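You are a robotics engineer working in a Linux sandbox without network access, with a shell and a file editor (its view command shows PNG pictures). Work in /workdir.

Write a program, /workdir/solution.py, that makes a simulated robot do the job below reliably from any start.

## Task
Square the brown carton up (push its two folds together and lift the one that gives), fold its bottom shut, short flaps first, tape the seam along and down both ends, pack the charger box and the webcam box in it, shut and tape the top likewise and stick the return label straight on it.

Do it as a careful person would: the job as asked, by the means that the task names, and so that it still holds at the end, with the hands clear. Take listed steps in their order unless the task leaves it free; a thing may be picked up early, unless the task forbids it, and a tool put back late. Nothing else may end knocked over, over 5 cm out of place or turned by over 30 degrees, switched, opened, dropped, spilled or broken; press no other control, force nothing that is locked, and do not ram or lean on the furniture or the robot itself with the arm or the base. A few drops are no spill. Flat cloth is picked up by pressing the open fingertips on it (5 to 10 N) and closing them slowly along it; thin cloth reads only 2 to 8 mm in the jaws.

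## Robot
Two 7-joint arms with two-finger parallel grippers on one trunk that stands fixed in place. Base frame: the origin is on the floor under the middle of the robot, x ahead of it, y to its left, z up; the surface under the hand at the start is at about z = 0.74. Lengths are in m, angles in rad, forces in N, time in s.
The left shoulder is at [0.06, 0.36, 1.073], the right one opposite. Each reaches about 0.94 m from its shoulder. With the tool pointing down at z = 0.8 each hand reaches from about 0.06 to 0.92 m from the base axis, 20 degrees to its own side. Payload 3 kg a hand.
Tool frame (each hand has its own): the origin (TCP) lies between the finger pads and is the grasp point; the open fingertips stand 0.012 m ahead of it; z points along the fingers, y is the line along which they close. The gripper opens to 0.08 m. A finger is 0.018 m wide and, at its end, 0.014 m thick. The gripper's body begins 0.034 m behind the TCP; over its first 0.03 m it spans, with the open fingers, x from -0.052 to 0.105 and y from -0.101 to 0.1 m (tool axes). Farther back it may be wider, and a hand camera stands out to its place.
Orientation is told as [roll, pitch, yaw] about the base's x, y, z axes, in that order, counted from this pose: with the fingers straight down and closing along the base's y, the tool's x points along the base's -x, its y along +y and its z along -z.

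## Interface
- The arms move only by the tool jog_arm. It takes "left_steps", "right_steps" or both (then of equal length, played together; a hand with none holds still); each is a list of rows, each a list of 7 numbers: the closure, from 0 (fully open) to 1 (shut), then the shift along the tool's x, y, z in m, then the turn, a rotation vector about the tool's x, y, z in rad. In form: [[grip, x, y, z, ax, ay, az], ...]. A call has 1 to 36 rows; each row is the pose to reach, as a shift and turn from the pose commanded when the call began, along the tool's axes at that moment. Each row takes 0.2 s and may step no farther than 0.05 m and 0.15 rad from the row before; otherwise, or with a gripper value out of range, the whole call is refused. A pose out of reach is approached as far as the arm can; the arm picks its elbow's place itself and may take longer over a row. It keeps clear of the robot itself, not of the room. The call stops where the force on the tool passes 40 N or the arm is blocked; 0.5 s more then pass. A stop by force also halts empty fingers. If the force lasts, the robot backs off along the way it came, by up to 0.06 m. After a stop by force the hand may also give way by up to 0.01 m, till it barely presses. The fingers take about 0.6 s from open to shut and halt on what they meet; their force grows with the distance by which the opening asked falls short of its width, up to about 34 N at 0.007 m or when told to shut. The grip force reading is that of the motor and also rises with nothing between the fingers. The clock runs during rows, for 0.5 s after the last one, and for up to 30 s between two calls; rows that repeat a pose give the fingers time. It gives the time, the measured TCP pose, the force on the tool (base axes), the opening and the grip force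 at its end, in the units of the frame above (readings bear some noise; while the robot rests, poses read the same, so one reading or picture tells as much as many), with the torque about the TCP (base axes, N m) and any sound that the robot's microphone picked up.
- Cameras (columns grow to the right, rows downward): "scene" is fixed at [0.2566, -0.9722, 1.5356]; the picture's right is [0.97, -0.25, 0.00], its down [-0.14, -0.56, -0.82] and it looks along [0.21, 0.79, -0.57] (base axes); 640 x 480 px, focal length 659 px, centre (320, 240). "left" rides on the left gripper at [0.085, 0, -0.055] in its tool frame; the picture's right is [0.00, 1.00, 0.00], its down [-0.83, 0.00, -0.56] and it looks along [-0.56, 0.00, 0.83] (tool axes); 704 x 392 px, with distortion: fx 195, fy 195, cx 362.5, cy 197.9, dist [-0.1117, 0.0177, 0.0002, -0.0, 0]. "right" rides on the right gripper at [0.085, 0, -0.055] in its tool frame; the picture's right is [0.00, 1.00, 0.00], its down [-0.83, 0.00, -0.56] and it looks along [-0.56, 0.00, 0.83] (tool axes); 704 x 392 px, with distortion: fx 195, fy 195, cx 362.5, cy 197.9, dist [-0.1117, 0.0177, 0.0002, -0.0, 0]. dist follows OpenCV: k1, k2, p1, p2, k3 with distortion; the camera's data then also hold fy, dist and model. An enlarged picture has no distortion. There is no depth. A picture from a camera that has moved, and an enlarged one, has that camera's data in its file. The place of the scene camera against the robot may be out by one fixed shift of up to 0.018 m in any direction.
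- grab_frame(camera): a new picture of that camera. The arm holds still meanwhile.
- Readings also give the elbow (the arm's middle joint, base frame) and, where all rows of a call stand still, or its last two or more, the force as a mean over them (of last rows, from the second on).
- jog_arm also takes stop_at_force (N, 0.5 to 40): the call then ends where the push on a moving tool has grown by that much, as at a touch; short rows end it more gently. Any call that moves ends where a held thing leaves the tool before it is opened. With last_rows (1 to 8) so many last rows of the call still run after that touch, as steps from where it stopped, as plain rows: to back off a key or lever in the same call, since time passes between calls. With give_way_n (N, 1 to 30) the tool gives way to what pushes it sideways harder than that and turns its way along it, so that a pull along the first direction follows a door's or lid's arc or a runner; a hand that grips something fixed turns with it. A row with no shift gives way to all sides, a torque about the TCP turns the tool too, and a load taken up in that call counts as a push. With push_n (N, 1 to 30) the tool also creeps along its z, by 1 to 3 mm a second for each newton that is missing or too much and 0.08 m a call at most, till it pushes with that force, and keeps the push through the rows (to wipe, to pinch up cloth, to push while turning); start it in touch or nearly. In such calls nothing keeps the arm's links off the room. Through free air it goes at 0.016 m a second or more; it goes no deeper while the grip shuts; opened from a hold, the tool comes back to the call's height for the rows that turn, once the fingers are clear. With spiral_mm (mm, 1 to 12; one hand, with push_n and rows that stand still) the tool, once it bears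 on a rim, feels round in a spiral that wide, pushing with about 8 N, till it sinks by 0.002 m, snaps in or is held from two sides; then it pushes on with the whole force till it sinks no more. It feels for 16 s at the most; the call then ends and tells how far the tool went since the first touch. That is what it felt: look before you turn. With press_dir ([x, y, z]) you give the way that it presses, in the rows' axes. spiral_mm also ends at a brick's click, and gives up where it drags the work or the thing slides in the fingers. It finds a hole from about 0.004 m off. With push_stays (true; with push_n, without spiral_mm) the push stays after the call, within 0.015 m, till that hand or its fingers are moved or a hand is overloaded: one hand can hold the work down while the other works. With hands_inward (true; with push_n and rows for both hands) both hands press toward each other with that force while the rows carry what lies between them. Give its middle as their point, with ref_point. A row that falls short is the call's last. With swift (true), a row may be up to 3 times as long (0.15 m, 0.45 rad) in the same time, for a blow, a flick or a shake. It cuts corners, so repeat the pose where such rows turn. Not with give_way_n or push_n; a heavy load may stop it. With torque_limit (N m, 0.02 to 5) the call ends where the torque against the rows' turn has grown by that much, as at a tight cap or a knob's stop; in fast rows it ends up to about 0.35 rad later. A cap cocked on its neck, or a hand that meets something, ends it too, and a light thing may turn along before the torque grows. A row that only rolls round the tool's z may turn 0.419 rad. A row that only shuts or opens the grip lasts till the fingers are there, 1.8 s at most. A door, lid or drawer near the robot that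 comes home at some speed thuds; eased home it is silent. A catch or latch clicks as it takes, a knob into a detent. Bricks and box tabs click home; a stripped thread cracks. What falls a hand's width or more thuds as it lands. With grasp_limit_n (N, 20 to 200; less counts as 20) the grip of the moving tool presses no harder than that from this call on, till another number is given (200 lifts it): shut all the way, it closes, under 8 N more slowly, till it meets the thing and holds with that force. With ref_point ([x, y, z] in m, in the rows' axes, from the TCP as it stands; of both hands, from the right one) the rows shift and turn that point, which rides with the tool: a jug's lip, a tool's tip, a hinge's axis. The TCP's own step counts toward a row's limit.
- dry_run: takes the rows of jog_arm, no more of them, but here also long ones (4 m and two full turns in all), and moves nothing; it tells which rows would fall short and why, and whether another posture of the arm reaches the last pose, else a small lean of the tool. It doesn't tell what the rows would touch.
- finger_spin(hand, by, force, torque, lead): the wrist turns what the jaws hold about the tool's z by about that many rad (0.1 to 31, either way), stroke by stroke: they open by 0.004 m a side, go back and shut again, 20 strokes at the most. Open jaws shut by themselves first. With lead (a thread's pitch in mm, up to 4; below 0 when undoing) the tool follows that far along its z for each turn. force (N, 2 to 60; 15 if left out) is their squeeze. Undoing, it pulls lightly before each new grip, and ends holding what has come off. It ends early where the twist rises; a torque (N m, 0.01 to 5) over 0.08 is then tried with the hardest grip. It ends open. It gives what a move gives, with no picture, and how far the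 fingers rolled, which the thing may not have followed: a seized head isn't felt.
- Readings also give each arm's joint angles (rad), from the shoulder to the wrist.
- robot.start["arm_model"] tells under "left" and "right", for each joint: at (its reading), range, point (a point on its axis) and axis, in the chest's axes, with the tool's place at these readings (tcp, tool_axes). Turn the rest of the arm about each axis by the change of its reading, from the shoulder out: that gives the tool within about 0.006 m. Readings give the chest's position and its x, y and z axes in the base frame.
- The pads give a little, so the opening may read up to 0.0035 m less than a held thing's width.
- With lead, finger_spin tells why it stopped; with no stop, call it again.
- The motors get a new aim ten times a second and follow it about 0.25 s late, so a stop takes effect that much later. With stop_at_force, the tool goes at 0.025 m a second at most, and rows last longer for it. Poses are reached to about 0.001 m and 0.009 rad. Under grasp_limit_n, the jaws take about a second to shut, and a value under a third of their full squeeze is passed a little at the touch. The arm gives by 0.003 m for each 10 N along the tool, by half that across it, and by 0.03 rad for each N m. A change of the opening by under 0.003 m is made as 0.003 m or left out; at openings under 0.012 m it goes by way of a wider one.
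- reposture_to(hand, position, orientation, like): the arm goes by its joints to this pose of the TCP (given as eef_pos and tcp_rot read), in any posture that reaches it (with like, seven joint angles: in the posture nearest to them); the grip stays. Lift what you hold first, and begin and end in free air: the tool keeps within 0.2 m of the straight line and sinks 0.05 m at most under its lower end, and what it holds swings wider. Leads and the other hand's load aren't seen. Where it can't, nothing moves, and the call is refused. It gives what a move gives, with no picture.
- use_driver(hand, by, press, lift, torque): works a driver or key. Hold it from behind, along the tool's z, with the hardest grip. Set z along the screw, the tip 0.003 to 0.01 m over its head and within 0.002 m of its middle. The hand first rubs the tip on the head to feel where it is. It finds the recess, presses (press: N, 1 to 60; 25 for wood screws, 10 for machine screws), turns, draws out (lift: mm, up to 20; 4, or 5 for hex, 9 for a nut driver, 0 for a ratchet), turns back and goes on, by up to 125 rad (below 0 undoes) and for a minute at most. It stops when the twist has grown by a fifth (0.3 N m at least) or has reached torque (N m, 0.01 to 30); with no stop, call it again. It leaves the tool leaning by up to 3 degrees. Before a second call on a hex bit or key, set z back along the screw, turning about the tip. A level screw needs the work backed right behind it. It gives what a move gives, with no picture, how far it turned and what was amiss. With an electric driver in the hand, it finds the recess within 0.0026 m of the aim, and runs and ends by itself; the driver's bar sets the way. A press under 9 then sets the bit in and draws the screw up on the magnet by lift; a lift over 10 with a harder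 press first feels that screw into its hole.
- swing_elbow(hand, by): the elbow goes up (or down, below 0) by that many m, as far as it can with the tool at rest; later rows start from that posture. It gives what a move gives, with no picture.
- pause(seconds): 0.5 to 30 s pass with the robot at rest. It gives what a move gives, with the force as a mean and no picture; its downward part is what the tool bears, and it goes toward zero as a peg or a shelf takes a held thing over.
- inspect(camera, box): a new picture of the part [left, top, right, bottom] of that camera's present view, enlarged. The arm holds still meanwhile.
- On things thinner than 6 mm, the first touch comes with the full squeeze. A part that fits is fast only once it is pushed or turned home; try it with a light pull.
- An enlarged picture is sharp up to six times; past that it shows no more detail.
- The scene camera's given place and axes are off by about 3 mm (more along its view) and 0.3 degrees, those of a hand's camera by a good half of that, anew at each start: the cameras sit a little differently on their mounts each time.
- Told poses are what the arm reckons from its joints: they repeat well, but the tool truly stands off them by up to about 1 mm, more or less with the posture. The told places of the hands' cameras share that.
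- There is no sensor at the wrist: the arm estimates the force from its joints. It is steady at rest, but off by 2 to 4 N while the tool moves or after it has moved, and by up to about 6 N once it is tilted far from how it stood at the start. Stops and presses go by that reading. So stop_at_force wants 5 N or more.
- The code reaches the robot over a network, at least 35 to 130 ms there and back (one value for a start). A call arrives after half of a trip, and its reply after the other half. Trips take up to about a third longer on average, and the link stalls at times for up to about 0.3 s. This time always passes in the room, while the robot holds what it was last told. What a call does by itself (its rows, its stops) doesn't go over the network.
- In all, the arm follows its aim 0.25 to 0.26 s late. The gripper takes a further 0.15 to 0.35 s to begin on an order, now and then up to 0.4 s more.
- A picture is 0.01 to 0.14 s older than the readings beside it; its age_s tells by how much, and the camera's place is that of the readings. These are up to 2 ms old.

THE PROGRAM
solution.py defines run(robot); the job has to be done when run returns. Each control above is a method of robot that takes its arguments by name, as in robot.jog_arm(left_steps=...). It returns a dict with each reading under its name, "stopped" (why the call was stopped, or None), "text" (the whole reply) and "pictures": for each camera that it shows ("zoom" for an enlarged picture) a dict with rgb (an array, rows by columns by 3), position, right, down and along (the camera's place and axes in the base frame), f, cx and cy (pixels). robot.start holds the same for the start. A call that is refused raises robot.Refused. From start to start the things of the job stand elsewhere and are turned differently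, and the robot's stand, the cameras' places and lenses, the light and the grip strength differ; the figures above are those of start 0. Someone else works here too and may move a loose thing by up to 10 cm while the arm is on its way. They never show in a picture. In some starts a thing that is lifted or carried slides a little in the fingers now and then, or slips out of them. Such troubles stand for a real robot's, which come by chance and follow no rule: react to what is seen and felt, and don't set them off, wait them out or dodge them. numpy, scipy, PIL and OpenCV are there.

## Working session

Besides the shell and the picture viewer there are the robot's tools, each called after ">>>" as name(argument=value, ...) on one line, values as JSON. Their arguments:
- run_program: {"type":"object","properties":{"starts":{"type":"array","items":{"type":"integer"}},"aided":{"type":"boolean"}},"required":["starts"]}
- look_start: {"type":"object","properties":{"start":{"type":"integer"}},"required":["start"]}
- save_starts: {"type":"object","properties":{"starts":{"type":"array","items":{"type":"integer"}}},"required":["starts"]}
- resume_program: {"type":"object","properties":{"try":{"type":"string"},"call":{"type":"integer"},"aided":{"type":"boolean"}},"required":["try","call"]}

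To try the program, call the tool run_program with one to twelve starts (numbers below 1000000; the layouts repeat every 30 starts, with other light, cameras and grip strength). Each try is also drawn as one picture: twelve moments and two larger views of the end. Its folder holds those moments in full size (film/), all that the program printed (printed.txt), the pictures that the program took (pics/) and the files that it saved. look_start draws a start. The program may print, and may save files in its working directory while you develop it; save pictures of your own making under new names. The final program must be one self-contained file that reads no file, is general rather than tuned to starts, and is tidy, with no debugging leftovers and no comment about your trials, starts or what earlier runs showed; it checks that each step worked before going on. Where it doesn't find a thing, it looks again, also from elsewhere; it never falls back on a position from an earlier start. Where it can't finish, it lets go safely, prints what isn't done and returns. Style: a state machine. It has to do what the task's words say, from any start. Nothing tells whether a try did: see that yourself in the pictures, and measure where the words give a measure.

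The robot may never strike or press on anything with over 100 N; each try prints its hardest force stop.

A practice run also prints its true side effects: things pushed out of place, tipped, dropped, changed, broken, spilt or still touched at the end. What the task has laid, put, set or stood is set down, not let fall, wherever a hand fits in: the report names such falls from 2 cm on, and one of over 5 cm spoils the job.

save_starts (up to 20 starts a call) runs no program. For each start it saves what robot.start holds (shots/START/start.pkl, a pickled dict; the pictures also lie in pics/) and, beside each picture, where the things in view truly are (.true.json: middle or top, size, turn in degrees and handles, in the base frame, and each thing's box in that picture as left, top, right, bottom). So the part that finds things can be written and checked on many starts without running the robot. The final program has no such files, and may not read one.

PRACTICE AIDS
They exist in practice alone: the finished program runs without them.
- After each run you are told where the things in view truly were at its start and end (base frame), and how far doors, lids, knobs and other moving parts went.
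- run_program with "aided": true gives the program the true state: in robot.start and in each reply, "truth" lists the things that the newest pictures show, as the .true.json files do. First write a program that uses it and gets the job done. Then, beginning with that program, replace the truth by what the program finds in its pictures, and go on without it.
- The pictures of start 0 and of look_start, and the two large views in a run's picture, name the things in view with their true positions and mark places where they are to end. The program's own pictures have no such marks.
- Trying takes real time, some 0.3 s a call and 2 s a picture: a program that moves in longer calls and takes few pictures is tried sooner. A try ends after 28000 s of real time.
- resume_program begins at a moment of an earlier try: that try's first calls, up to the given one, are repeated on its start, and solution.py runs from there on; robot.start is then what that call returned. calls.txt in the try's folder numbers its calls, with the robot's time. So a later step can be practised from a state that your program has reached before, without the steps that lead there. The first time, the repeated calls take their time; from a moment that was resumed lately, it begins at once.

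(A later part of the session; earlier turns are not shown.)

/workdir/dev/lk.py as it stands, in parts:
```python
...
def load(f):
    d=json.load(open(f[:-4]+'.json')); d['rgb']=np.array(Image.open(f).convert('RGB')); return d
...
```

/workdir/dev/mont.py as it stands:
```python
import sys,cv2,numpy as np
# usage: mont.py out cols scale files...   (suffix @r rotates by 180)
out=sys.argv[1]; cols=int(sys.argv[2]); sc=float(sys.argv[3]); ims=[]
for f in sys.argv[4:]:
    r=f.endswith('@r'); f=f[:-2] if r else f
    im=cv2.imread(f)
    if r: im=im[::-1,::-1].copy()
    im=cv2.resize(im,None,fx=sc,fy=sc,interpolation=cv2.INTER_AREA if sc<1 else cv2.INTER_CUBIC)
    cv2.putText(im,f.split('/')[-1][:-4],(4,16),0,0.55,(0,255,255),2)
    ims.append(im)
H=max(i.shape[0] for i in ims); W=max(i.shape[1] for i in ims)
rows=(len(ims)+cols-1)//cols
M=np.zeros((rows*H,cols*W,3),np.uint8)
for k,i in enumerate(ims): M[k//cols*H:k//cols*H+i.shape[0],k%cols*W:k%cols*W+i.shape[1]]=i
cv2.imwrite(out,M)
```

>>> run_program(starts=[930023,930024,930025,930027,930028,930029,960003,960009,960013,960018,960021,960026])

```text
start 930023: the program ran to its end; ended at 1253 s after 703 calls; force stops 0; side effects: none; picture: runs/104_start930023/film.png
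truly, at the start (base frame, m): brown carton middle [0.633, -0.055, 0.742], turned -135.0 degrees; charger box middle [0.73, 0.165, 0.758], turned -140.0 degrees; brown carton inside top [0.601, -0.024, 0.818], turned -135.0 degrees; webcam box middle [0.804, 0.096, 0.76], turned 131.0 degrees; return label middle [0.849, -0.008, 0.815], turned -140.0 degrees; carton leaflet middle [0.798, -0.346, 0.882], turned -135.0 degrees; brown carton back top flap middle [0.589, -0.224, 0.751], turned to 0.0 degrees (shut 90.0, open 0.0); brown carton front top flap middle [0.695, -0.118, 0.742], turned to 0.0 degrees (shut 90.0, open 0.0); brown carton back wall middle [0.526, -0.161, 0.751], turned to 178.0 degrees (shut 90.0, open 0.0); brown carton left top flap middle [0.717, -0.091, 0.748], turned to 0.0 degrees (shut 90.0, open 0.0); brown carton left bottom flap middle [0.598, 0.03, 0.748], turned to 0.0 degrees (shut 90.0, open 0.0); brown carton left wall middle [0.658, -0.03, 0.748], turned to 2.0 degrees (shut 90.0, open 0.0); brown carton front bottom flap middle [0.57, 0.008, 0.742], turned to 0.0 degrees (shut 90.0, open 0.0); brown carton back bottom flap middle [0.464, -0.098, 0.751], turned to 0.0 degrees (shut 90.0, open 0.0); red tape gun middle [0.409, -0.362, 0.769], turned -39.0 degrees; label feeder middle [0.866, -0.028, 0.777], turned -140.0 degrees
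truly, at the end (base frame, m): brown carton middle [0.537, -0.175, 0.792], turned -127.0 degrees; return label middle [0.497, -0.148, 0.845], turned 143.0 degrees; red tape gun middle [0.412, -0.36, 0.769], turned -36.0 degrees; brown carton right top flap middle [0.428, -0.189, 0.837], turned to 92.5 degrees (shut 90.0, open 0.0)
truly, parts that move: brown carton back top flap turns from 90 (shut) to 0 (open) degrees: 0 at the start, -87.9 to 90.3 on the way, 90.1 at the end; brown carton front top flap turns from 90 (shut) to 0 (open) degrees: 0 at the start, -88.2 to 90.3 on the way, 90.3 at the end; brown carton back wall turns from 90 (shut) to 0 (open) degrees: 178 at the start, 45 to 178 on the way, 92.5 at the end; brown carton left top flap turns from 90 (shut) to 0 (open) degrees: 0 at the start, 0 to 146.4 on the way, 90 at the end; brown carton left bottom flap turns from 90 (shut) to 0 (open) degrees: 0 at the start, -0.1 to 147.7 on the way, 89.7 at the end; brown carton left wall turns from 90 (shut) to 0 (open) degrees: 2 at the start, 2 to 135 on the way, 87.5 at the end; brown carton front bottom flap turns from 90 (shut) to 0 (open) degrees: 0 at the start, -1.4 to 90.3 on the way, 90 at the end; brown carton back bottom flap turns from 90 (shut) to 0 (open) degrees: 0 at the start, -1.8 to 90.4 on the way, 90 at the end
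put_gun_back: a change of posture was stopped: stopped (right hand): the held thing left the tool; the commanded pose is now the measured one
Done.

start 930024: the program ran to its end; ended at 1230 s after 666 calls; force stops 0; side effects: none; picture: runs/104_start930024/film.png
truly, at the start (base frame, m): brown carton middle [0.42, -0.053, 0.742], turned -101.0 degrees; charger box middle [0.324, 0.163, 0.758], turned -86.0 degrees; brown carton inside top [0.376, -0.045, 0.818], turned -101.0 degrees; webcam box middle [0.54, 0.144, 0.76], turned -39.0 degrees; return label middle [0.647, 0.185, 0.815], turned -86.0 degrees; label feeder middle [0.673, 0.187, 0.777], turned -86.0 degrees; carton leaflet middle [0.71, -0.119, 0.882], turned -91.0 degrees; brown carton back top flap middle [0.479, -0.217, 0.751], turned to 0.0 degrees (shut 90.0, open 0.0); brown carton front top flap middle [0.507, -0.069, 0.742], turned to 0.0 degrees (shut 90.0, open 0.0); brown carton left top flap middle [0.51, -0.034, 0.748], turned to 0.0 degrees (shut 90.0, open 0.0); brown carton right top flap middle [0.469, -0.25, 0.744], turned to -0.0 degrees (shut 90.0, open 0.0); brown carton back wall middle [0.392, -0.2, 0.751], turned to 178.0 degrees (shut 90.0, open 0.0); brown carton left wall middle [0.426, -0.018, 0.748], turned to 2.0 degrees (shut 90.0, open 0.0); brown carton right wall middle [0.385, -0.235, 0.744], turned to 2.0 degrees (shut 90.0, open 0.0); brown carton back bottom flap middle [0.305, -0.184, 0.751], turned to 0.0 degrees (shut 90.0, open 0.0); brown carton front bottom flap middle [0.333, -0.036, 0.742], turned to 0.0 degrees (shut 90.0, open 0.0)
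truly, at the end (base frame, m): brown carton middle [0.466, -0.113, 0.792], turned -99.0 degrees; return label middle [0.417, -0.112, 0.845], turned 171.0 degrees; red tape gun middle [0.454, -0.406, 0.769], turned -7.0 degrees; brown carton right top flap middle [0.377, -0.177, 0.838], turned to 91.2 degrees (shut 90.0, open 0.0)
truly, parts that move: brown carton back top flap turns from 90 (shut) to 0 (open) degrees: 0 at the start, -88.7 to 90.3 on the way, 90.2 at the end; brown carton front top flap turns from 90 (shut) to 0 (open) degrees: 0 at the start, -87.6 to 90.3 on the way, 90.3 at the end; brown carton left top flap turns from 90 (shut) to 0 (open) degrees: 0 at the start, -0.1 to 146.5 on the way, 90 at the end; brown carton right top flap turns from 90 (shut) to 0 (open) degrees: -0 at the start, -0.2 to 150.8 on the way, 91.2 at the end; brown carton back wall turns from 90 (shut) to 0 (open) degrees: 178 at the start, 45 to 178 on the way, 92.5 at the end; brown carton left wall turns from 90 (shut) to 0 (open) degrees: 2 at the start, 2 to 135 on the way, 87.5 at the end; brown carton right wall turns from 90 (shut) to 0 (open) degrees: 2 at the start, 2 to 135 on the way, 87.5 at the end; brown carton back bottom flap turns from 90 (shut) to 0 (open) degrees: 0 at the start, -2.8 to 90.4 on the way, 90 at the end
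Done.

start 930025: the program ran to its end; ended at 1234 s after 686 calls; force stops 0; side effects: none; picture: runs/104_start930025/film.png
truly, at the start (base frame, m): brown carton middle [0.37, -0.183, 0.742], turned -82.0 degrees; charger box middle [0.311, 0.069, 0.758], turned 120.0 degrees; brown carton inside top [0.325, -0.189, 0.818], turned -82.0 degrees; webcam box middle [0.489, 0.053, 0.76], turned 167.0 degrees; return label middle [0.649, 0.081, 0.815], turned -91.0 degrees; carton leaflet middle [0.675, -0.225, 0.882], turned -95.0 degrees; label feeder middle [0.675, 0.081, 0.777], turned -91.0 degrees; brown carton back top flap middle [0.478, -0.319, 0.751], turned to 0.0 degrees (shut 90.0, open 0.0); brown carton right top flap middle [0.479, -0.355, 0.744], turned to -0.0 degrees (shut 90.0, open 0.0); brown carton back wall middle [0.39, -0.331, 0.751], turned to 178.0 degrees (shut 90.0, open 0.0); brown carton front top flap middle [0.458, -0.171, 0.742], turned to 0.0 degrees (shut 90.0, open 0.0); brown carton right wall middle [0.395, -0.366, 0.744], turned to 2.0 degrees (shut 90.0, open 0.0); brown carton left top flap middle [0.449, -0.136, 0.748], turned to 0.0 degrees (shut 90.0, open 0.0); red tape gun middle [0.466, -0.537, 0.769], turned 0.0 degrees; brown carton left wall middle [0.365, -0.148, 0.748], turned to 2.0 degrees (shut 90.0, open 0.0); brown carton back bottom flap middle [0.302, -0.343, 0.751], turned to 0.0 degrees (shut 90.0, open 0.0)
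truly, at the end (base frame, m): brown carton middle [0.423, -0.175, 0.792], turned -101.0 degrees; return label middle [0.378, -0.17, 0.845], turned 170.0 degrees; brown carton right top flap middle [0.332, -0.237, 0.837], turned to 92.9 degrees (shut 90.0, open 0.0); red tape gun middle [0.464, -0.535, 0.769], turned 2.0 degrees; brown carton right wall middle [0.327, -0.274, 0.792], turned to 87.4 degrees (shut 90.0, open 0.0); brown carton front top flap middle [0.386, -0.168, 0.843], turned to 90.3 degrees (shut 90.0, open 0.0)
truly, parts that move: brown carton back top flap turns from 90 (shut) to 0 (open) degrees: 0 at the start, -87.6 to 90.3 on the way, 90.1 at the end; brown carton right top flap turns from 90 (shut) to 0 (open) degrees: -0 at the start, -0 to 153.3 on the way, 92.9 at the end; brown carton back wall turns from 90 (shut) to 0 (open) degrees: 178 at the start, 46.5 to 178 on the way, 92.6 at the end; brown carton front top flap turns from 90 (shut) to 0 (open) degrees: 0 at the start, -87.8 to 90.3 on the way, 90.3 at the end; brown carton right wall turns from 90 (shut) to 0 (open) degrees: 2 at the start, 2 to 133.5 on the way, 87.4 at the end; brown carton left top flap turns from 90 (shut) to 0 (open) degrees: 0 at the start, -0.1 to 145.7 on the way, 90 at the end; brown carton left wall turns from 90 (shut) to 0 (open) degrees: 2 at the start, 2 to 133.5 on the way, 87.4 at the end; brown carton back bottom flap turns from 90 (shut) to 0 (open) degrees: 0 at the start, -1.8 to 90.5 on the way, 90 at the end
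take_gun: a move was stopped: stopped in row 4 (right hand): the held thing left the tool; the commanded pose is now the measured one
Done.

start 930027: the program ran to its end; ended at 1277 s after 719 calls; force stops 0; side effects: none; picture: runs/104_start930027/film.png
truly, at the start (base frame, m): brown carton middle [0.449, -0.045, 0.742], turned -66.0 degrees; charger box middle [0.34, 0.186, 0.758], turned 86.0 degrees; brown carton inside top [0.408, -0.063, 0.818], turned -66.0 degrees; webcam box middle [0.436, 0.153, 0.76], turned -80.0 degrees; return label middle [0.664, 0.172, 0.815], turned -76.0 degrees; brown carton back wall middle [0.509, -0.182, 0.751], turned to 178.0 degrees (shut 90.0, open 0.0); brown carton back bottom flap middle [0.427, -0.218, 0.751], turned to 0.0 degrees (shut 90.0, open 0.0); label feeder middle [0.689, 0.178, 0.777], turned -76.0 degrees; brown carton right bottom flap middle [0.445, -0.248, 0.744], turned to -0.0 degrees (shut 90.0, open 0.0); brown carton back top flap middle [0.59, -0.147, 0.751], turned to 0.0 degrees (shut 90.0, open 0.0); red tape gun middle [0.495, -0.383, 0.769], turned 13.0 degrees; carton leaflet middle [0.762, -0.139, 0.882], turned -90.0 degrees; brown carton front bottom flap middle [0.368, -0.08, 0.742], turned to 0.0 degrees (shut 90.0, open 0.0); brown carton left wall middle [0.435, -0.013, 0.748], turned to 2.0 degrees (shut 90.0, open 0.0); brown carton left bottom flap middle [0.357, -0.047, 0.748], turned to 0.0 degrees (shut 90.0, open 0.0); brown carton left top flap middle [0.513, 0.021, 0.748], turned to 0.0 degrees (shut 90.0, open 0.0)
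truly, at the end (base frame, m): return label middle [0.404, -0.216, 0.845], turned 170.0 degrees; brown carton right top flap middle [0.363, -0.28, 0.838], turned to 92.4 degrees (shut 90.0, open 0.0); brown carton right wall middle [0.358, -0.318, 0.792], turned to 87.5 degrees (shut 90.0, open 0.0); brown carton front top flap middle [0.416, -0.212, 0.843], turned to 90.3 degrees (shut 90.0, open 0.0); red tape gun middle [0.496, -0.418, 0.769], turned 15.0 degrees; brown carton back top flap middle [0.339, -0.205, 0.843], turned to 90.2 degrees (shut 90.0, open 0.0)
truly, parts that move: brown carton back wall turns from 90 (shut) to 0 (open) degrees: 178 at the start, 45.4 to 178 on the way, 92.5 at the end; brown carton back bottom flap turns from 90 (shut) to 0 (open) degrees: 0 at the start, -2 to 90.5 on the way, 90 at the end; brown carton right bottom flap turns from 90 (shut) to 0 (open) degrees: -0 at the start, -0 to 159.9 on the way, 93.9 at the end; brown carton back top flap turns from 90 (shut) to 0 (open) degrees: 0 at the start, -87 to 90.4 on the way, 90.2 at the end; brown carton front bottom flap turns from 90 (shut) to 0 (open) degrees: 0 at the start, -1.4 to 90.4 on the way, 90 at the end; brown carton left wall turns from 90 (shut) to 0 (open) degrees: 2 at the start, 2 to 134.6 on the way, 87.5 at the end; brown carton left bottom flap turns from 90 (shut) to 0 (open) degrees: 0 at the start, -0.2 to 145.5 on the way, 89.7 at the end; brown carton left top flap turns from 90 (shut) to 0 (open) degrees: 0 at the start, -0.3 to 148.9 on the way, 90.3 at the end
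Done.

start 930028: the program ran to its end; ended at 1266 s after 696 calls; force stops 0; side effects: none; picture: runs/104_start930028/film.png
truly, at the start (base frame, m): brown carton middle [0.424, -0.115, 0.742], turned -89.0 degrees; charger box middle [0.321, 0.091, 0.758], turned -172.0 degrees; brown carton inside top [0.379, -0.116, 0.818], turned -89.0 degrees; webcam box middle [0.45, 0.134, 0.76], turned 104.0 degrees; return label middle [0.58, 0.119, 0.815], turned -99.0 degrees; brown carton back top flap middle [0.516, -0.263, 0.751], turned to 0.0 degrees (shut 90.0, open 0.0); label feeder middle [0.606, 0.115, 0.777], turned -99.0 degrees; brown carton back wall middle [0.427, -0.265, 0.751], turned to 178.0 degrees (shut 90.0, open 0.0); carton leaflet middle [0.709, -0.18, 0.882], turned -90.0 degrees; brown carton front top flap middle [0.513, -0.113, 0.742], turned to 0.0 degrees (shut 90.0, open 0.0); brown carton left top flap middle [0.508, -0.078, 0.748], turned to 0.0 degrees (shut 90.0, open 0.0); brown carton back bottom flap middle [0.339, -0.267, 0.751], turned to 0.0 degrees (shut 90.0, open 0.0); brown carton left wall middle [0.423, -0.08, 0.748], turned to 2.0 degrees (shut 90.0, open 0.0); brown carton front bottom flap middle [0.335, -0.117, 0.742], turned to 0.0 degrees (shut 90.0, open 0.0); red tape gun middle [0.442, -0.478, 0.769], turned -2.0 degrees; brown carton left bottom flap middle [0.338, -0.082, 0.748], turned to 0.0 degrees (shut 90.0, open 0.0)
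truly, at the end (base frame, m): brown carton middle [0.469, -0.245, 0.792], turned -107.0 degrees; return label middle [0.426, -0.233, 0.845], turned 163.0 degrees; brown carton right top flap middle [0.372, -0.296, 0.839], turned to 90.6 degrees (shut 90.0, open 0.0); brown carton right wall middle [0.362, -0.333, 0.792], turned to 87.7 degrees (shut 90.0, open 0.0); brown carton front top flap middle [0.432, -0.234, 0.843], turned to 90.3 degrees (shut 90.0, open 0.0); red tape gun middle [0.443, -0.477, 0.769], turned 0.0 degrees; brown carton back top flap middle [0.357, -0.218, 0.843], turned to 90.1 degrees (shut 90.0, open 0.0)
truly, parts that move: brown carton back top flap turns from 90 (shut) to 0 (open) degrees: 0 at the start, -87.8 to 90.3 on the way, 90.1 at the end; brown carton back wall turns from 90 (shut) to 0 (open) degrees: 178 at the start, 45.4 to 178 on the way, 92.3 at the end; brown carton front top flap turns from 90 (shut) to 0 (open) degrees: 0 at the start, -88 to 90.3 on the way, 90.3 at the end; brown carton left top flap turns from 90 (shut) to 0 (open) degrees: 0 at the start, -0.8 to 147.9 on the way, 90 at the end; brown carton back bottom flap turns from 90 (shut) to 0 (open) degrees: 0 at the start, -2.2 to 90.5 on the way, 90 at the end; brown carton left wall turns from 90 (shut) to 0 (open) degrees: 2 at the start, 2 to 134.6 on the way, 87.7 at the end; brown carton front bottom flap turns from 90 (shut) to 0 (open) degrees: 0 at the start, 0 to 90.4 on the way, 90 at the end; brown carton left bottom flap turns from 90 (shut) to 0 (open) degrees: 0 at the start, -0.1 to 146 on the way, 89.7 at the end
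take_box: the charger box was not gripped
check_box: the charger box is not in the carton
Done.

start 930029: the program ran to its end; ended at 1221 s after 669 calls; force stops 0; side effects: none; picture: runs/104_start930029/film.png
truly, at the start (base frame, m): brown carton middle [0.42, -0.105, 0.742], turned -90.0 degrees; charger box middle [0.335, 0.115, 0.758], turned -86.0 degrees; brown carton inside top [0.375, -0.105, 0.818], turned -90.0 degrees; webcam box middle [0.468, 0.131, 0.76], turned -57.0 degrees; return label middle [0.6, 0.135, 0.815], turned -90.0 degrees; brown carton back top flap middle [0.509, -0.255, 0.751], turned to 0.0 degrees (shut 90.0, open 0.0); label feeder middle [0.626, 0.135, 0.777], turned -90.0 degrees; carton leaflet middle [0.709, -0.18, 0.882], turned -90.0 degrees; brown carton back wall middle [0.42, -0.255, 0.751], turned to 178.0 degrees (shut 90.0, open 0.0); brown carton front top flap middle [0.509, -0.105, 0.742], turned to 0.0 degrees (shut 90.0, open 0.0); red tape gun middle [0.454, -0.476, 0.769], turned 2.0 degrees; brown carton back bottom flap middle [0.331, -0.255, 0.751], turned to 0.0 degrees (shut 90.0, open 0.0); brown carton left top flap middle [0.505, -0.07, 0.748], turned to 0.0 degrees (shut 90.0, open 0.0); brown carton left wall middle [0.42, -0.07, 0.748], turned to 2.0 degrees (shut 90.0, open 0.0); brown carton front bottom flap middle [0.331, -0.105, 0.742], turned to 0.0 degrees (shut 90.0, open 0.0); brown carton left bottom flap middle [0.335, -0.07, 0.748], turned to 0.0 degrees (shut 90.0, open 0.0)
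truly, at the end (base frame, m): brown carton middle [0.442, -0.124, 0.792], turned -100.0 degrees; return label middle [0.395, -0.115, 0.845], turned 171.0 degrees; red tape gun middle [0.453, -0.474, 0.769], turned 4.0 degrees; brown carton right top flap middle [0.352, -0.186, 0.837], turned to 92.7 degrees (shut 90.0, open 0.0)
truly, parts that move: brown carton back top flap turns from 90 (shut) to 0 (open) degrees: 0 at the start, -88.5 to 90.4 on the way, 90.1 at the end; brown carton back wall turns from 90 (shut) to 0 (open) degrees: 178 at the start, 45.6 to 178 on the way, 92.3 at the end; brown carton front top flap turns from 90 (shut) to 0 (open) degrees: 0 at the start, -87.5 to 90.3 on the way, 90.3 at the end; brown carton back bottom flap turns from 90 (shut) to 0 (open) degrees: 0 at the start, -2.3 to 90.5 on the way, 90 at the end; brown carton left top flap turns from 90 (shut) to 0 (open) degrees: 0 at the start, -0.1 to 148 on the way, 90 at the end; brown carton left wall turns from 90 (shut) to 0 (open) degrees: 2 at the start, 2 to 134.4 on the way, 87.7 at the end; brown carton front bottom flap turns from 90 (shut) to 0 (open) degrees: 0 at the start, -1.5 to 90.4 on the way, 90 at the end; brown carton left bottom flap turns from 90 (shut) to 0 (open) degrees: 0 at the start, -0.1 to 146.7 on the way, 89.7 at the end
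Done.

start 960003: the program ran to its end; ended at 1200 s after 682 calls; force stops 0; side effects: none; picture: runs/104_start960003/film.png
truly, at the start (base frame, m): brown carton middle [0.512, -0.016, 0.742], turned -101.0 degrees; charger box middle [0.372, 0.227, 0.758], turned 146.0 degrees; brown carton inside top [0.469, -0.007, 0.818], turned -101.0 degrees; webcam box middle [0.534, 0.265, 0.76], turned -33.0 degrees; return label middle [0.65, 0.235, 0.815], turned -90.0 degrees; brown carton back wall middle [0.483, -0.163, 0.751], turned to 178.0 degrees (shut 90.0, open 0.0); brown carton back top flap middle [0.57, -0.18, 0.751], turned to 0.0 degrees (shut 90.0, open 0.0); brown carton right wall middle [0.476, -0.197, 0.744], turned to 2.0 degrees (shut 90.0, open 0.0); brown carton back bottom flap middle [0.396, -0.145, 0.751], turned to 0.0 degrees (shut 90.0, open 0.0); brown carton right top flap middle [0.559, -0.214, 0.744], turned to -0.0 degrees (shut 90.0, open 0.0); brown carton right bottom flap middle [0.393, -0.18, 0.744], turned to -0.0 degrees (shut 90.0, open 0.0); carton leaflet middle [0.759, -0.08, 0.882], turned -90.0 degrees; label feeder middle [0.676, 0.235, 0.777], turned -90.0 degrees; brown carton left wall middle [0.519, 0.019, 0.748], turned to 2.0 degrees (shut 90.0, open 0.0); brown carton front top flap middle [0.599, -0.033, 0.742], turned to 0.0 degrees (shut 90.0, open 0.0); brown carton front bottom flap middle [0.425, 0.002, 0.742], turned to 0.0 degrees (shut 90.0, open 0.0)
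truly, at the end (base frame, m): brown carton middle [0.489, -0.205, 0.792], turned -100.0 degrees; return label middle [0.442, -0.197, 0.846], turned 169.0 degrees; brown carton right top flap middle [0.398, -0.266, 0.837], turned to 92.6 degrees (shut 90.0, open 0.0); brown carton right wall middle [0.392, -0.304, 0.792], turned to 87.6 degrees (shut 90.0, open 0.0); red tape gun middle [0.5, -0.411, 0.769], turned 4.0 degrees; brown carton front top flap middle [0.451, -0.198, 0.843], turned to 89.3 degrees (shut 90.0, open 0.0); brown carton back top flap middle [0.374, -0.19, 0.843], turned to 89.9 degrees (shut 90.0, open 0.0)
truly, parts that move: brown carton back wall turns from 90 (shut) to 0 (open) degrees: 178 at the start, 45.3 to 178 on the way, 92.4 at the end; brown carton back top flap turns from 90 (shut) to 0 (open) degrees: 0 at the start, -88 to 90.3 on the way, 89.9 at the end; brown carton right wall turns from 90 (shut) to 0 (open) degrees: 2 at the start, 2 to 134.7 on the way, 87.6 at the end; brown carton back bottom flap turns from 90 (shut) to 0 (open) degrees: 0 at the start, -1.4 to 90.4 on the way, 90 at the end; brown carton right top flap turns from 90 (shut) to 0 (open) degrees: -0 at the start, -0.4 to 152.9 on the way, 92.6 at the end; brown carton right bottom flap turns from 90 (shut) to 0 (open) degrees: -0 at the start, -0.3 to 155.2 on the way, 91.1 at the end; brown carton left wall turns from 90 (shut) to 0 (open) degrees: 2 at the start, 2 to 134.7 on the way, 87.6 at the end; brown carton front top flap turns from 90 (shut) to 0 (open) degrees: 0 at the start, -87.9 to 90.3 on the way, 89.3 at the end
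Done.

start 960009: the program ran to its end; ended at 1280 s after 688 calls; force stops 0; side effects: none; picture: runs/104_start960009/film.png
truly, at the start (base frame, m): brown carton middle [0.444, -0.065, 0.742], turned -96.0 degrees; charger box middle [0.355, 0.162, 0.758], turned -101.0 degrees; brown carton inside top [0.4, -0.06, 0.818], turned -96.0 degrees; webcam box middle [0.478, 0.191, 0.76], turned 60.0 degrees; return label middle [0.6, 0.185, 0.815], turned -90.0 degrees; carton leaflet middle [0.709, -0.13, 0.882], turned -90.0 degrees; brown carton back top flap middle [0.516, -0.224, 0.751], turned to 0.0 degrees (shut 90.0, open 0.0); label feeder middle [0.626, 0.185, 0.777], turned -90.0 degrees; brown carton back wall middle [0.428, -0.214, 0.751], turned to 178.0 degrees (shut 90.0, open 0.0); brown carton front top flap middle [0.532, -0.075, 0.742], turned to 0.0 degrees (shut 90.0, open 0.0); brown carton right wall middle [0.424, -0.249, 0.744], turned to 2.0 degrees (shut 90.0, open 0.0); red tape gun middle [0.454, -0.426, 0.769], turned 2.0 degrees; brown carton left top flap middle [0.532, -0.039, 0.748], turned to 0.0 degrees (shut 90.0, open 0.0); brown carton left wall middle [0.448, -0.03, 0.748], turned to 2.0 degrees (shut 90.0, open 0.0); brown carton back bottom flap middle [0.34, -0.205, 0.751], turned to 0.0 degrees (shut 90.0, open 0.0); brown carton right bottom flap middle [0.34, -0.24, 0.744], turned to -0.0 degrees (shut 90.0, open 0.0)
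truly, at the end (base frame, m): brown carton middle [0.439, -0.079, 0.792], turned -99.0 degrees; return label middle [0.393, -0.071, 0.845], turned 170.0 degrees; red tape gun middle [0.454, -0.424, 0.769], turned 4.0 degrees
truly, parts that move: brown carton back top flap turns from 90 (shut) to 0 (open) degrees: 0 at the start, -88 to 90.3 on the way, 90.1 at the end; brown carton back wall turns from 90 (shut) to 0 (open) degrees: 178 at the start, 45.9 to 178 on the way, 92.6 at the end; brown carton front top flap turns from 90 (shut) to 0 (open) degrees: 0 at the start, -87.6 to 90.4 on the way, 90.3 at the end; brown carton right wall turns from 90 (shut) to 0 (open) degrees: 2 at the start, 2 to 134.1 on the way, 87.4 at the end; brown carton left top flap turns from 90 (shut) to 0 (open) degrees: 0 at the start, -0.4 to 149.1 on the way, 90.3 at the end; brown carton left wall turns from 90 (shut) to 0 (open) degrees: 2 at the start, 2 to 134.1 on the way, 87.4 at the end; brown carton back bottom flap turns from 90 (shut) to 0 (open) degrees: 0 at the start, -2.3 to 90.5 on the way, 90 at the end; brown carton right bottom flap turns from 90 (shut) to 0 (open) degrees: -0 at the start, -0 to 156.9 on the way, 92.1 at the end
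Done.

start 960013: the program ran to its end; ended at 1192 s after 639 calls; force stops 0; side effects: none; picture: runs/104_start960013/film.png
truly, at the start (base frame, m): brown carton middle [0.47, -0.155, 0.742], turned -90.0 degrees; charger box middle [0.399, 0.029, 0.758], turned 169.0 degrees; brown carton inside top [0.425, -0.155, 0.818], turned -90.0 degrees; webcam box middle [0.556, 0.016, 0.76], turned -90.0 degrees; return label middle [0.65, 0.085, 0.815], turned -90.0 degrees; brown carton back top flap middle [0.559, -0.305, 0.751], turned to 0.0 degrees (shut 90.0, open 0.0); carton leaflet middle [0.759, -0.23, 0.882], turned -90.0 degrees; brown carton back wall middle [0.47, -0.305, 0.751], turned to 178.0 degrees (shut 90.0, open 0.0); brown carton front top flap middle [0.559, -0.155, 0.742], turned to 0.0 degrees (shut 90.0, open 0.0); brown carton left top flap middle [0.555, -0.12, 0.748], turned to 0.0 degrees (shut 90.0, open 0.0); label feeder middle [0.676, 0.085, 0.777], turned -90.0 degrees; brown carton left wall middle [0.47, -0.12, 0.748], turned to 2.0 degrees (shut 90.0, open 0.0); brown carton back bottom flap middle [0.381, -0.305, 0.751], turned to 0.0 degrees (shut 90.0, open 0.0); brown carton front bottom flap middle [0.381, -0.155, 0.742], turned to 0.0 degrees (shut 90.0, open 0.0); brown carton left bottom flap middle [0.385, -0.12, 0.748], turned to 0.0 degrees (shut 90.0, open 0.0); red tape gun middle [0.504, -0.526, 0.769], turned 2.0 degrees
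truly, at the end (base frame, m): brown carton middle [0.464, -0.212, 0.792], turned -100.0 degrees; return label middle [0.414, -0.21, 0.845], turned 169.0 degrees; brown carton right top flap middle [0.374, -0.274, 0.837], turned to 92.8 degrees (shut 90.0, open 0.0); brown carton right wall middle [0.368, -0.312, 0.792], turned to 87.5 degrees (shut 90.0, open 0.0); brown carton front top flap middle [0.427, -0.205, 0.843], turned to 90.3 degrees (shut 90.0, open 0.0); red tape gun middle [0.501, -0.522, 0.769], turned 4.0 degrees; brown carton back top flap middle [0.349, -0.198, 0.843], turned to 90.2 degrees (shut 90.0, open 0.0)
truly, parts that move: brown carton back top flap turns from 90 (shut) to 0 (open) degrees: 0 at the start, -88 to 90.3 on the way, 90.2 at the end; brown carton back wall turns from 90 (shut) to 0 (open) degrees: 178 at the start, 45.2 to 178 on the way, 92.5 at the end; brown carton front top flap turns from 90 (shut) to 0 (open) degrees: 0 at the start, -87.6 to 90.3 on the way, 90.3 at the end; brown carton left top flap turns from 90 (shut) to 0 (open) degrees: 0 at the start, -0.3 to 145.9 on the way, 90 at the end; brown carton left wall turns from 90 (shut) to 0 (open) degrees: 2 at the start, 2 to 134.8 on the way, 87.5 at the end; brown carton back bottom flap turns from 90 (shut) to 0 (open) degrees: 0 at the start, -1.5 to 90.5 on the way, 90 at the end; brown carton front bottom flap turns from 90 (shut) to 0 (open) degrees: 0 at the start, -1.5 to 90.3 on the way, 90 at the end; brown carton left bottom flap turns from 90 (shut) to 0 (open) degrees: 0 at the start, 0 to 145.5 on the way, 89.7 at the end
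Done.

start 960018: the program ran to its end; ended at 1262 s after 680 calls; force stops 0; side effects: none; picture: runs/104_start960018/film.png
truly, at the start (base frame, m): brown carton middle [0.42, -0.055, 0.742], turned -90.0 degrees; charger box middle [0.329, 0.205, 0.758], turned -96.0 degrees; brown carton inside top [0.375, -0.055, 0.818], turned -90.0 degrees; webcam box middle [0.437, 0.236, 0.76], turned -172.0 degrees; return label middle [0.6, 0.185, 0.815], turned -90.0 degrees; carton leaflet middle [0.709, -0.13, 0.882], turned -90.0 degrees; brown carton back top flap middle [0.509, -0.205, 0.751], turned to 0.0 degrees (shut 90.0, open 0.0); brown carton right top flap middle [0.505, -0.24, 0.744], turned to -0.0 degrees (shut 90.0, open 0.0); brown carton back wall middle [0.42, -0.205, 0.751], turned to 178.0 degrees (shut 90.0, open 0.0); brown carton front top flap middle [0.509, -0.055, 0.742], turned to 0.0 degrees (shut 90.0, open 0.0); brown carton right wall middle [0.42, -0.24, 0.744], turned to 2.0 degrees (shut 90.0, open 0.0); brown carton left top flap middle [0.505, -0.02, 0.748], turned to 0.0 degrees (shut 90.0, open 0.0); brown carton left wall middle [0.42, -0.02, 0.748], turned to 2.0 degrees (shut 90.0, open 0.0); label feeder middle [0.626, 0.185, 0.777], turned -90.0 degrees; brown carton back bottom flap middle [0.331, -0.205, 0.751], turned to 0.0 degrees (shut 90.0, open 0.0); brown carton right bottom flap middle [0.335, -0.24, 0.744], turned to -0.0 degrees (shut 90.0, open 0.0)
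truly, at the end (base frame, m): brown carton middle [0.47, -0.216, 0.792], turned -99.0 degrees; return label middle [0.422, -0.212, 0.845], turned 170.0 degrees; brown carton right top flap middle [0.381, -0.279, 0.837], turned to 93.2 degrees (shut 90.0, open 0.0); brown carton right wall middle [0.376, -0.317, 0.792], turned to 88.0 degrees (shut 90.0, open 0.0); red tape gun middle [0.458, -0.424, 0.769], turned 4.0 degrees; brown carton front top flap middle [0.433, -0.21, 0.843], turned to 90.3 degrees (shut 90.0, open 0.0); brown carton back top flap middle [0.356, -0.203, 0.843], turned to 90.1 degrees (shut 90.0, open 0.0)
truly, parts that move: brown carton back top flap turns from 90 (shut) to 0 (open) degrees: 0 at the start, -88.3 to 90.3 on the way, 90.1 at the end; brown carton right top flap turns from 90 (shut) to 0 (open) degrees: -0 at the start, -0.1 to 153.6 on the way, 93.2 at the end; brown carton back wall turns from 90 (shut) to 0 (open) degrees: 178 at the start, 45.7 to 178 on the way, 92 at the end; brown carton front top flap turns from 90 (shut) to 0 (open) degrees: 0 at the start, -87.7 to 90.3 on the way, 90.3 at the end; brown carton right wall turns from 90 (shut) to 0 (open) degrees: 2 at the start, 2 to 134.3 on the way, 88 at the end; brown carton left top flap turns from 90 (shut) to 0 (open) degrees: 0 at the start, -0.3 to 146.2 on the way, 90 at the end; brown carton left wall turns from 90 (shut) to 0 (open) degrees: 2 at the start, 2 to 134.3 on the way, 88 at the end; brown carton back bottom flap turns from 90 (shut) to 0 (open) degrees: 0 at the start, -2 to 90.5 on the way, 90 at the end
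Done.

start 960021: the program ran to its end; ended at 1168 s after 630 calls; force stops 0; side effects: none; picture: runs/104_start960021/film.png
truly, at the start (base frame, m): brown carton middle [0.526, -0.121, 0.742], turned -108.0 degrees; charger box middle [0.474, 0.13, 0.758], turned 64.0 degrees; brown carton inside top [0.483, -0.107, 0.818], turned -108.0 degrees; webcam box middle [0.606, 0.099, 0.76], turned 172.0 degrees; return label middle [0.747, 0.12, 0.815], turned -82.0 degrees; brown carton back top flap middle [0.565, -0.291, 0.751], turned to 0.0 degrees (shut 90.0, open 0.0); brown carton right top flap middle [0.551, -0.323, 0.744], turned to -0.0 degrees (shut 90.0, open 0.0); carton leaflet middle [0.811, -0.187, 0.882], turned -91.0 degrees; brown carton back wall middle [0.48, -0.264, 0.751], turned to 178.0 degrees (shut 90.0, open 0.0); brown carton right wall middle [0.47, -0.297, 0.744], turned to 2.0 degrees (shut 90.0, open 0.0); red tape gun middle [0.539, -0.466, 0.769], turned -2.0 degrees; label feeder middle [0.772, 0.124, 0.777], turned -82.0 degrees; brown carton front top flap middle [0.611, -0.148, 0.742], turned to 0.0 degrees (shut 90.0, open 0.0); brown carton left top flap middle [0.618, -0.113, 0.748], turned to 0.0 degrees (shut 90.0, open 0.0); brown carton back bottom flap middle [0.396, -0.237, 0.751], turned to 0.0 degrees (shut 90.0, open 0.0); brown carton right bottom flap middle [0.389, -0.271, 0.744], turned to -0.0 degrees (shut 90.0, open 0.0)
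truly, at the end (base frame, m): brown carton middle [0.53, -0.282, 0.792], turned -108.0 degrees; return label middle [0.485, -0.272, 0.845], turned 162.0 degrees; brown carton right top flap middle [0.432, -0.331, 0.839], turned to 90.0 degrees (shut 90.0, open 0.0); brown carton right wall middle [0.422, -0.368, 0.792], turned to 87.5 degrees (shut 90.0, open 0.0); brown carton back top flap middle [0.418, -0.253, 0.843], turned to 90.1 degrees (shut 90.0, open 0.0); brown carton front top flap middle [0.494, -0.27, 0.843], turned to 90.3 degrees (shut 90.0, open 0.0); red tape gun middle [0.545, -0.5, 0.769], turned 0.0 degrees; brown carton left top flap middle [0.48, -0.192, 0.838], turned to 91.4 degrees (shut 90.0, open 0.0); brown carton back wall middle [0.382, -0.241, 0.792], turned to 92.5 degrees (shut 90.0, open 0.0)
truly, parts that move: brown carton back top flap turns from 90 (shut) to 0 (open) degrees: 0 at the start, -87.8 to 90.3 on the way, 90.1 at the end; brown carton right top flap turns from 90 (shut) to 0 (open) degrees: -0 at the start, -0 to 148.1 on the way, 90 at the end; brown carton back wall turns from 90 (shut) to 0 (open) degrees: 178 at the start, 45.2 to 178 on the way, 92.5 at the end; brown carton right wall turns from 90 (shut) to 0 (open) degrees: 2 at the start, 2 to 134.8 on the way, 87.5 at the end; brown carton front top flap turns from 90 (shut) to 0 (open) degrees: 0 at the start, -87.7 to 90.3 on the way, 90.3 at the end; brown carton left top flap turns from 90 (shut) to 0 (open) degrees: 0 at the start, 0 to 150.7 on the way, 91.4 at the end; brown carton back bottom flap turns from 90 (shut) to 0 (open) degrees: 0 at the start, -2.4 to 90.4 on the way, 90 at the end; brown carton right bottom flap turns from 90 (shut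) to 0 (open) degrees: -0 at the start, -0 to 158 on the way, 91.9 at the end
Done.

start 960026: the program ran to its end; ended at 1156 s after 635 calls; force stops 0; side effects: none; picture: runs/104_start960026/film.png
truly, at the start (base frame, m): brown carton middle [0.47, -0.155, 0.742], turned -90.0 degrees; charger box middle [0.487, 0.017, 0.758], turned -157.0 degrees; brown carton inside top [0.425, -0.155, 0.818], turned -90.0 degrees; webcam box middle [0.512, 0.112, 0.76], turned 0.0 degrees; return label middle [0.65, 0.085, 0.815], turned -90.0 degrees; label feeder middle [0.676, 0.085, 0.777], turned -90.0 degrees; brown carton back wall middle [0.47, -0.305, 0.751], turned to 178.0 degrees (shut 90.0, open 0.0); brown carton back bottom flap middle [0.381, -0.305, 0.751], turned to 0.0 degrees (shut 90.0, open 0.0); brown carton right wall middle [0.47, -0.34, 0.744], turned to 2.0 degrees (shut 90.0, open 0.0); brown carton right bottom flap middle [0.385, -0.34, 0.744], turned to -0.0 degrees (shut 90.0, open 0.0); brown carton back top flap middle [0.559, -0.305, 0.751], turned to 0.0 degrees (shut 90.0, open 0.0); brown carton right top flap middle [0.555, -0.34, 0.744], turned to -0.0 degrees (shut 90.0, open 0.0); brown carton front bottom flap middle [0.381, -0.155, 0.742], turned to 0.0 degrees (shut 90.0, open 0.0); brown carton left wall middle [0.47, -0.12, 0.748], turned to 2.0 degrees (shut 90.0, open 0.0); brown carton front top flap middle [0.559, -0.155, 0.742], turned to 0.0 degrees (shut 90.0, open 0.0); brown carton left bottom flap middle [0.385, -0.12, 0.748], turned to 0.0 degrees (shut 90.0, open 0.0)
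truly, at the end (base frame, m): brown carton middle [0.52, -0.26, 0.792], turned -107.0 degrees; return label middle [0.473, -0.253, 0.846], turned 163.0 degrees; brown carton right top flap middle [0.422, -0.309, 0.837], turned to 92.8 degrees (shut 90.0, open 0.0); brown carton right wall middle [0.412, -0.346, 0.792], turned to 87.5 degrees (shut 90.0, open 0.0); brown carton front top flap middle [0.483, -0.248, 0.844], turned to 88.5 degrees (shut 90.0, open 0.0); brown carton back top flap middle [0.408, -0.231, 0.843], turned to 89.6 degrees (shut 90.0, open 0.0); red tape gun middle [0.503, -0.526, 0.769], turned 4.0 degrees
truly, parts that move: brown carton back wall turns from 90 (shut) to 0 (open) degrees: 178 at the start, 46.5 to 178 on the way, 92.5 at the end; brown carton back bottom flap turns from 90 (shut) to 0 (open) degrees: 0 at the start, -1.6 to 90.5 on the way, 90 at the end; brown carton right wall turns from 90 (shut) to 0 (open) degrees: 2 at the start, 2 to 133.5 on the way, 87.5 at the end; brown carton right bottom flap turns from 90 (shut) to 0 (open) degrees: -0 at the start, -0.2 to 161.1 on the way, 94.7 at the end; brown carton back top flap turns from 90 (shut) to 0 (open) degrees: 0 at the start, -90.7 to 90.3 on the way, 89.6 at the end; brown carton right top flap turns from 90 (shut) to 0 (open) degrees: -0 at the start, -0 to 153 on the way, 92.8 at the end; brown carton front bottom flap turns from 90 (shut) to 0 (open) degrees: 0 at the start, -1.5 to 90.3 on the way, 90 at the end; brown carton left wall turns from 90 (shut) to 0 (open) degrees: 2 at the start, 2 to 133.5 on the way, 87.5 at the end
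Done.
```

```bash
cd /workdir; python dev/endcheck.py 104; python - <<'E'
import cv2,glob,numpy as np
out=[]
for d in sorted(glob.glob('runs/104_*')):
    g=sorted(glob.glob(d+'/film/11_*'))[0]
    im=cv2.imread(g)[40:400,90:580].copy()
    cv2.putText(im,d[-6:],(4,16),0,0.55,(0,255,255),2); out.append(im)
M=np.vstack([np.hstack(out[i:i+4]) for i in range(0,12,4)])
cv2.imwrite('/tmp/ends.png',cv2.resize(M,None,fx=0.85,fy=0.85,interpolation=cv2.INTER_AREA))
for n in ('bottom','top','packed'):
    im=cv2.imread(f'/tmp/{n}.png'); cv2.imwrite(f'/tmp/{n}.png',cv2.resize(im,None,fx=0.7,fy=0.7,interpolation=cv2.INTER_AREA))
E
ls runs/104_start930023/pics | grep png | tr '\n' ' '; ls runs/104_start930023/film
```

```text
runs/104_start930023 [668]
runs/104_start930024 [294, 633]
runs/104_start930025 [318, 656]
runs/104_start930027 [361, 698]
runs/104_start930028 [311, 672]
runs/104_start930029 [302, 636]
runs/104_start960003 [313, 655]
runs/104_start960009 [333, 658]
runs/104_start960013 [290, 615]
runs/104_start960018 [333, 648]
runs/104_start960021 [300, 604]
runs/104_start960026 [311, 610]
000_left.png 000_right.png 000_scene.png 007_left.png 008_right.png 022_left.png 023_right.png 045_left.png 046_right.png 082_left.png 083_right.png 094_left.png 095_right.png 117_left.png 118_right.png 126_left.png 127_right.png 141_left.png 142_right.png 159_left.png 160_right.png 167_left.png 168_right.png 183_right.png 187_right.png 190_right.png 192_right.png 205_left.png 207_left.png 219_left.png 299_right.png 311_right.png 315_right.png 317_right.png 319_right.png 339_right.png 360_left.png 361_right.png 378_left.png 379_right.png 401_left.png 402_right.png 410_left.png 411_right.png 430_left.png 431_right.png 436_left.png 437_right.png 449_left.png 457_right.png 467_left.png 468_right.png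 480_left.png 485_left.png 492_right.png 507_left.png 508_right.png 515_left.png 516_right.png 533_left.png 534_right.png 540_left.png 541_right.png 553_right.png 557_right.png 559_right.png 561_right.png 577_left.png 579_left.png 594_left.png 668_right.png 684_left.png 686_right.png 704_left.png 709_left.png 716_left.png 717_right.png 752_left.png 753_right.png 00_0s.png
01_52s.png
02_90s.png
03_135s.png
04_197s.png
05_298s.png
06_415s.png
07_595s.png
08_815s.png
09_956s.png
10_1116s.png
11_1253s.png
```

View /tmp/ends.png

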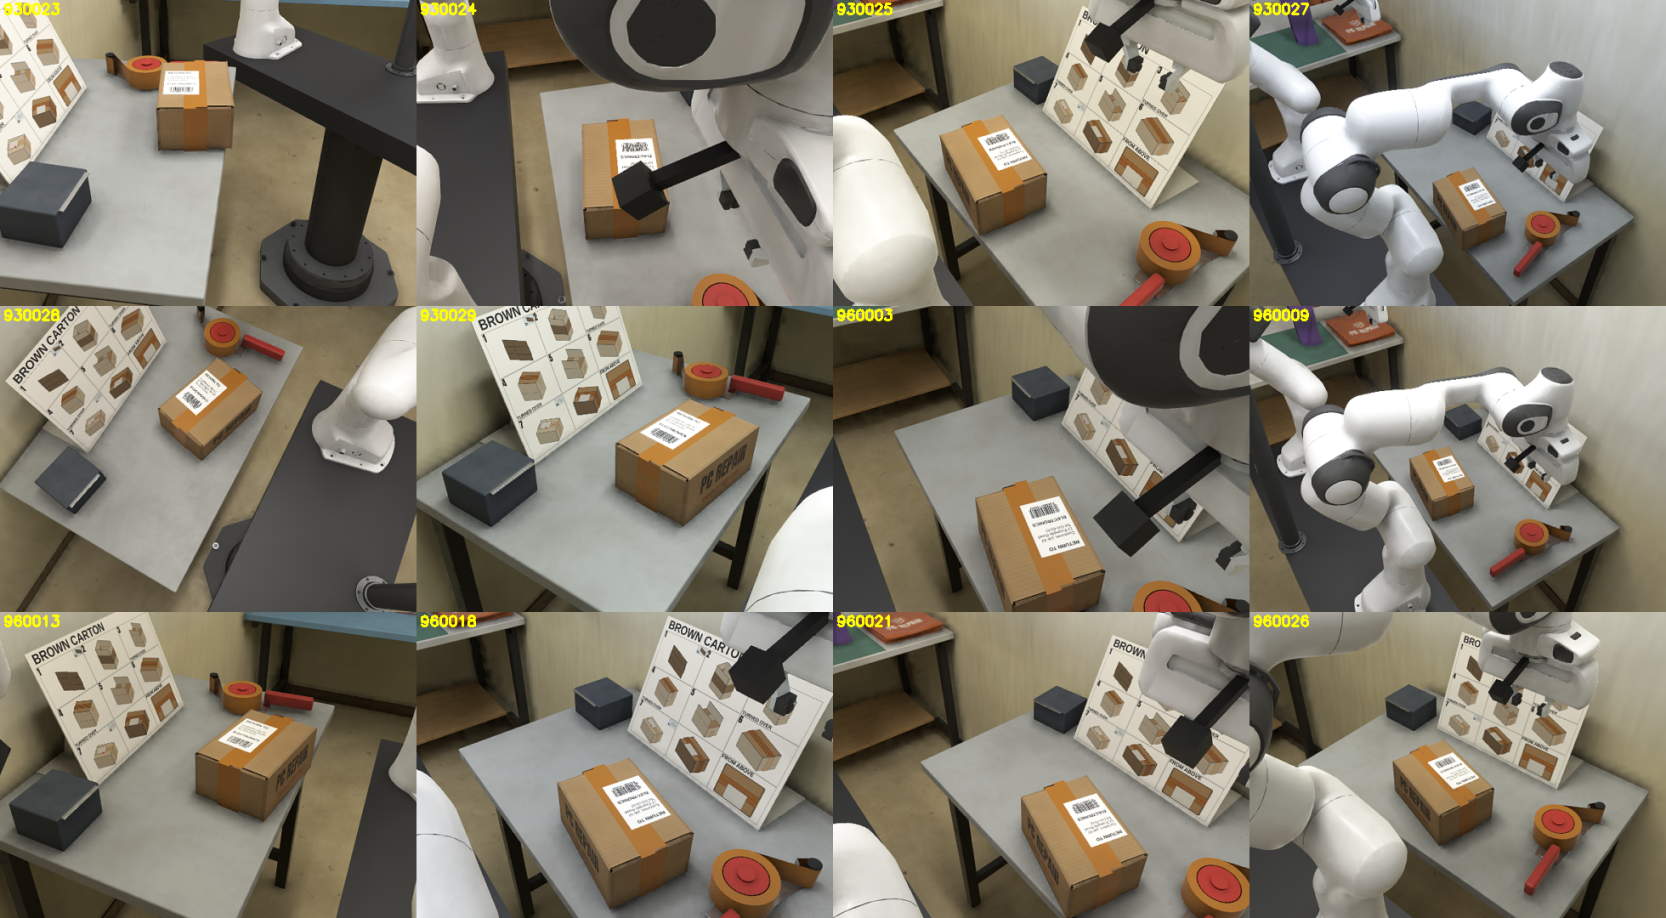

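```bash
cd /workdir; p=runs/104_start930023/pics; python dev/mont.py /tmp/g.png 4 0.55 $p/219_left.png $p/299_right.png $p/311_right.png $p/315_right.png $p/317_right.png $p/319_right.png $p/339_right.png $p/360_left.png $p/361_right.png $p/515_left.png $p/516_right.png $p/684_left.png; sed -n 268,292p runs/104_start930023/calls.txt | tr '\n' ';'; python -c "
import json
for n in ('299_right','311_right'):
    d=json.load(open('$p/'+n+'.json')); print(n,d.get('position'))"
```

```text
268 491.2 s reposture_to;269 492.7 s reposture_to;270 494.2 s reposture_to;271 495.6 s reposture_to;272 496.4 s jog_arm;273 497.6 s jog_arm;274 497.6 s grab_frame;275 499.4 s jog_arm;276 502.1 s jog_arm;277 503.9 s jog_arm;278 503.9 s grab_frame;279 505.5 s jog_arm;280 505.5 s grab_frame;281 507.9 s jog_arm;282 507.9 s grab_frame;283 510.8 s reposture_to;284 512.3 s reposture_to;285 514.0 s reposture_to;286 515.5 s reposture_to;287 517.1 s reposture_to;288 518.7 s reposture_to;289 520.5 s reposture_to;290 522.9 s jog_arm;291 525.0 s reposture_to;292 526.4 s reposture_to;299_right [0.3461, -0.3324, 0.9414]
311_right [0.3708, -0.4308, 0.9411]
```

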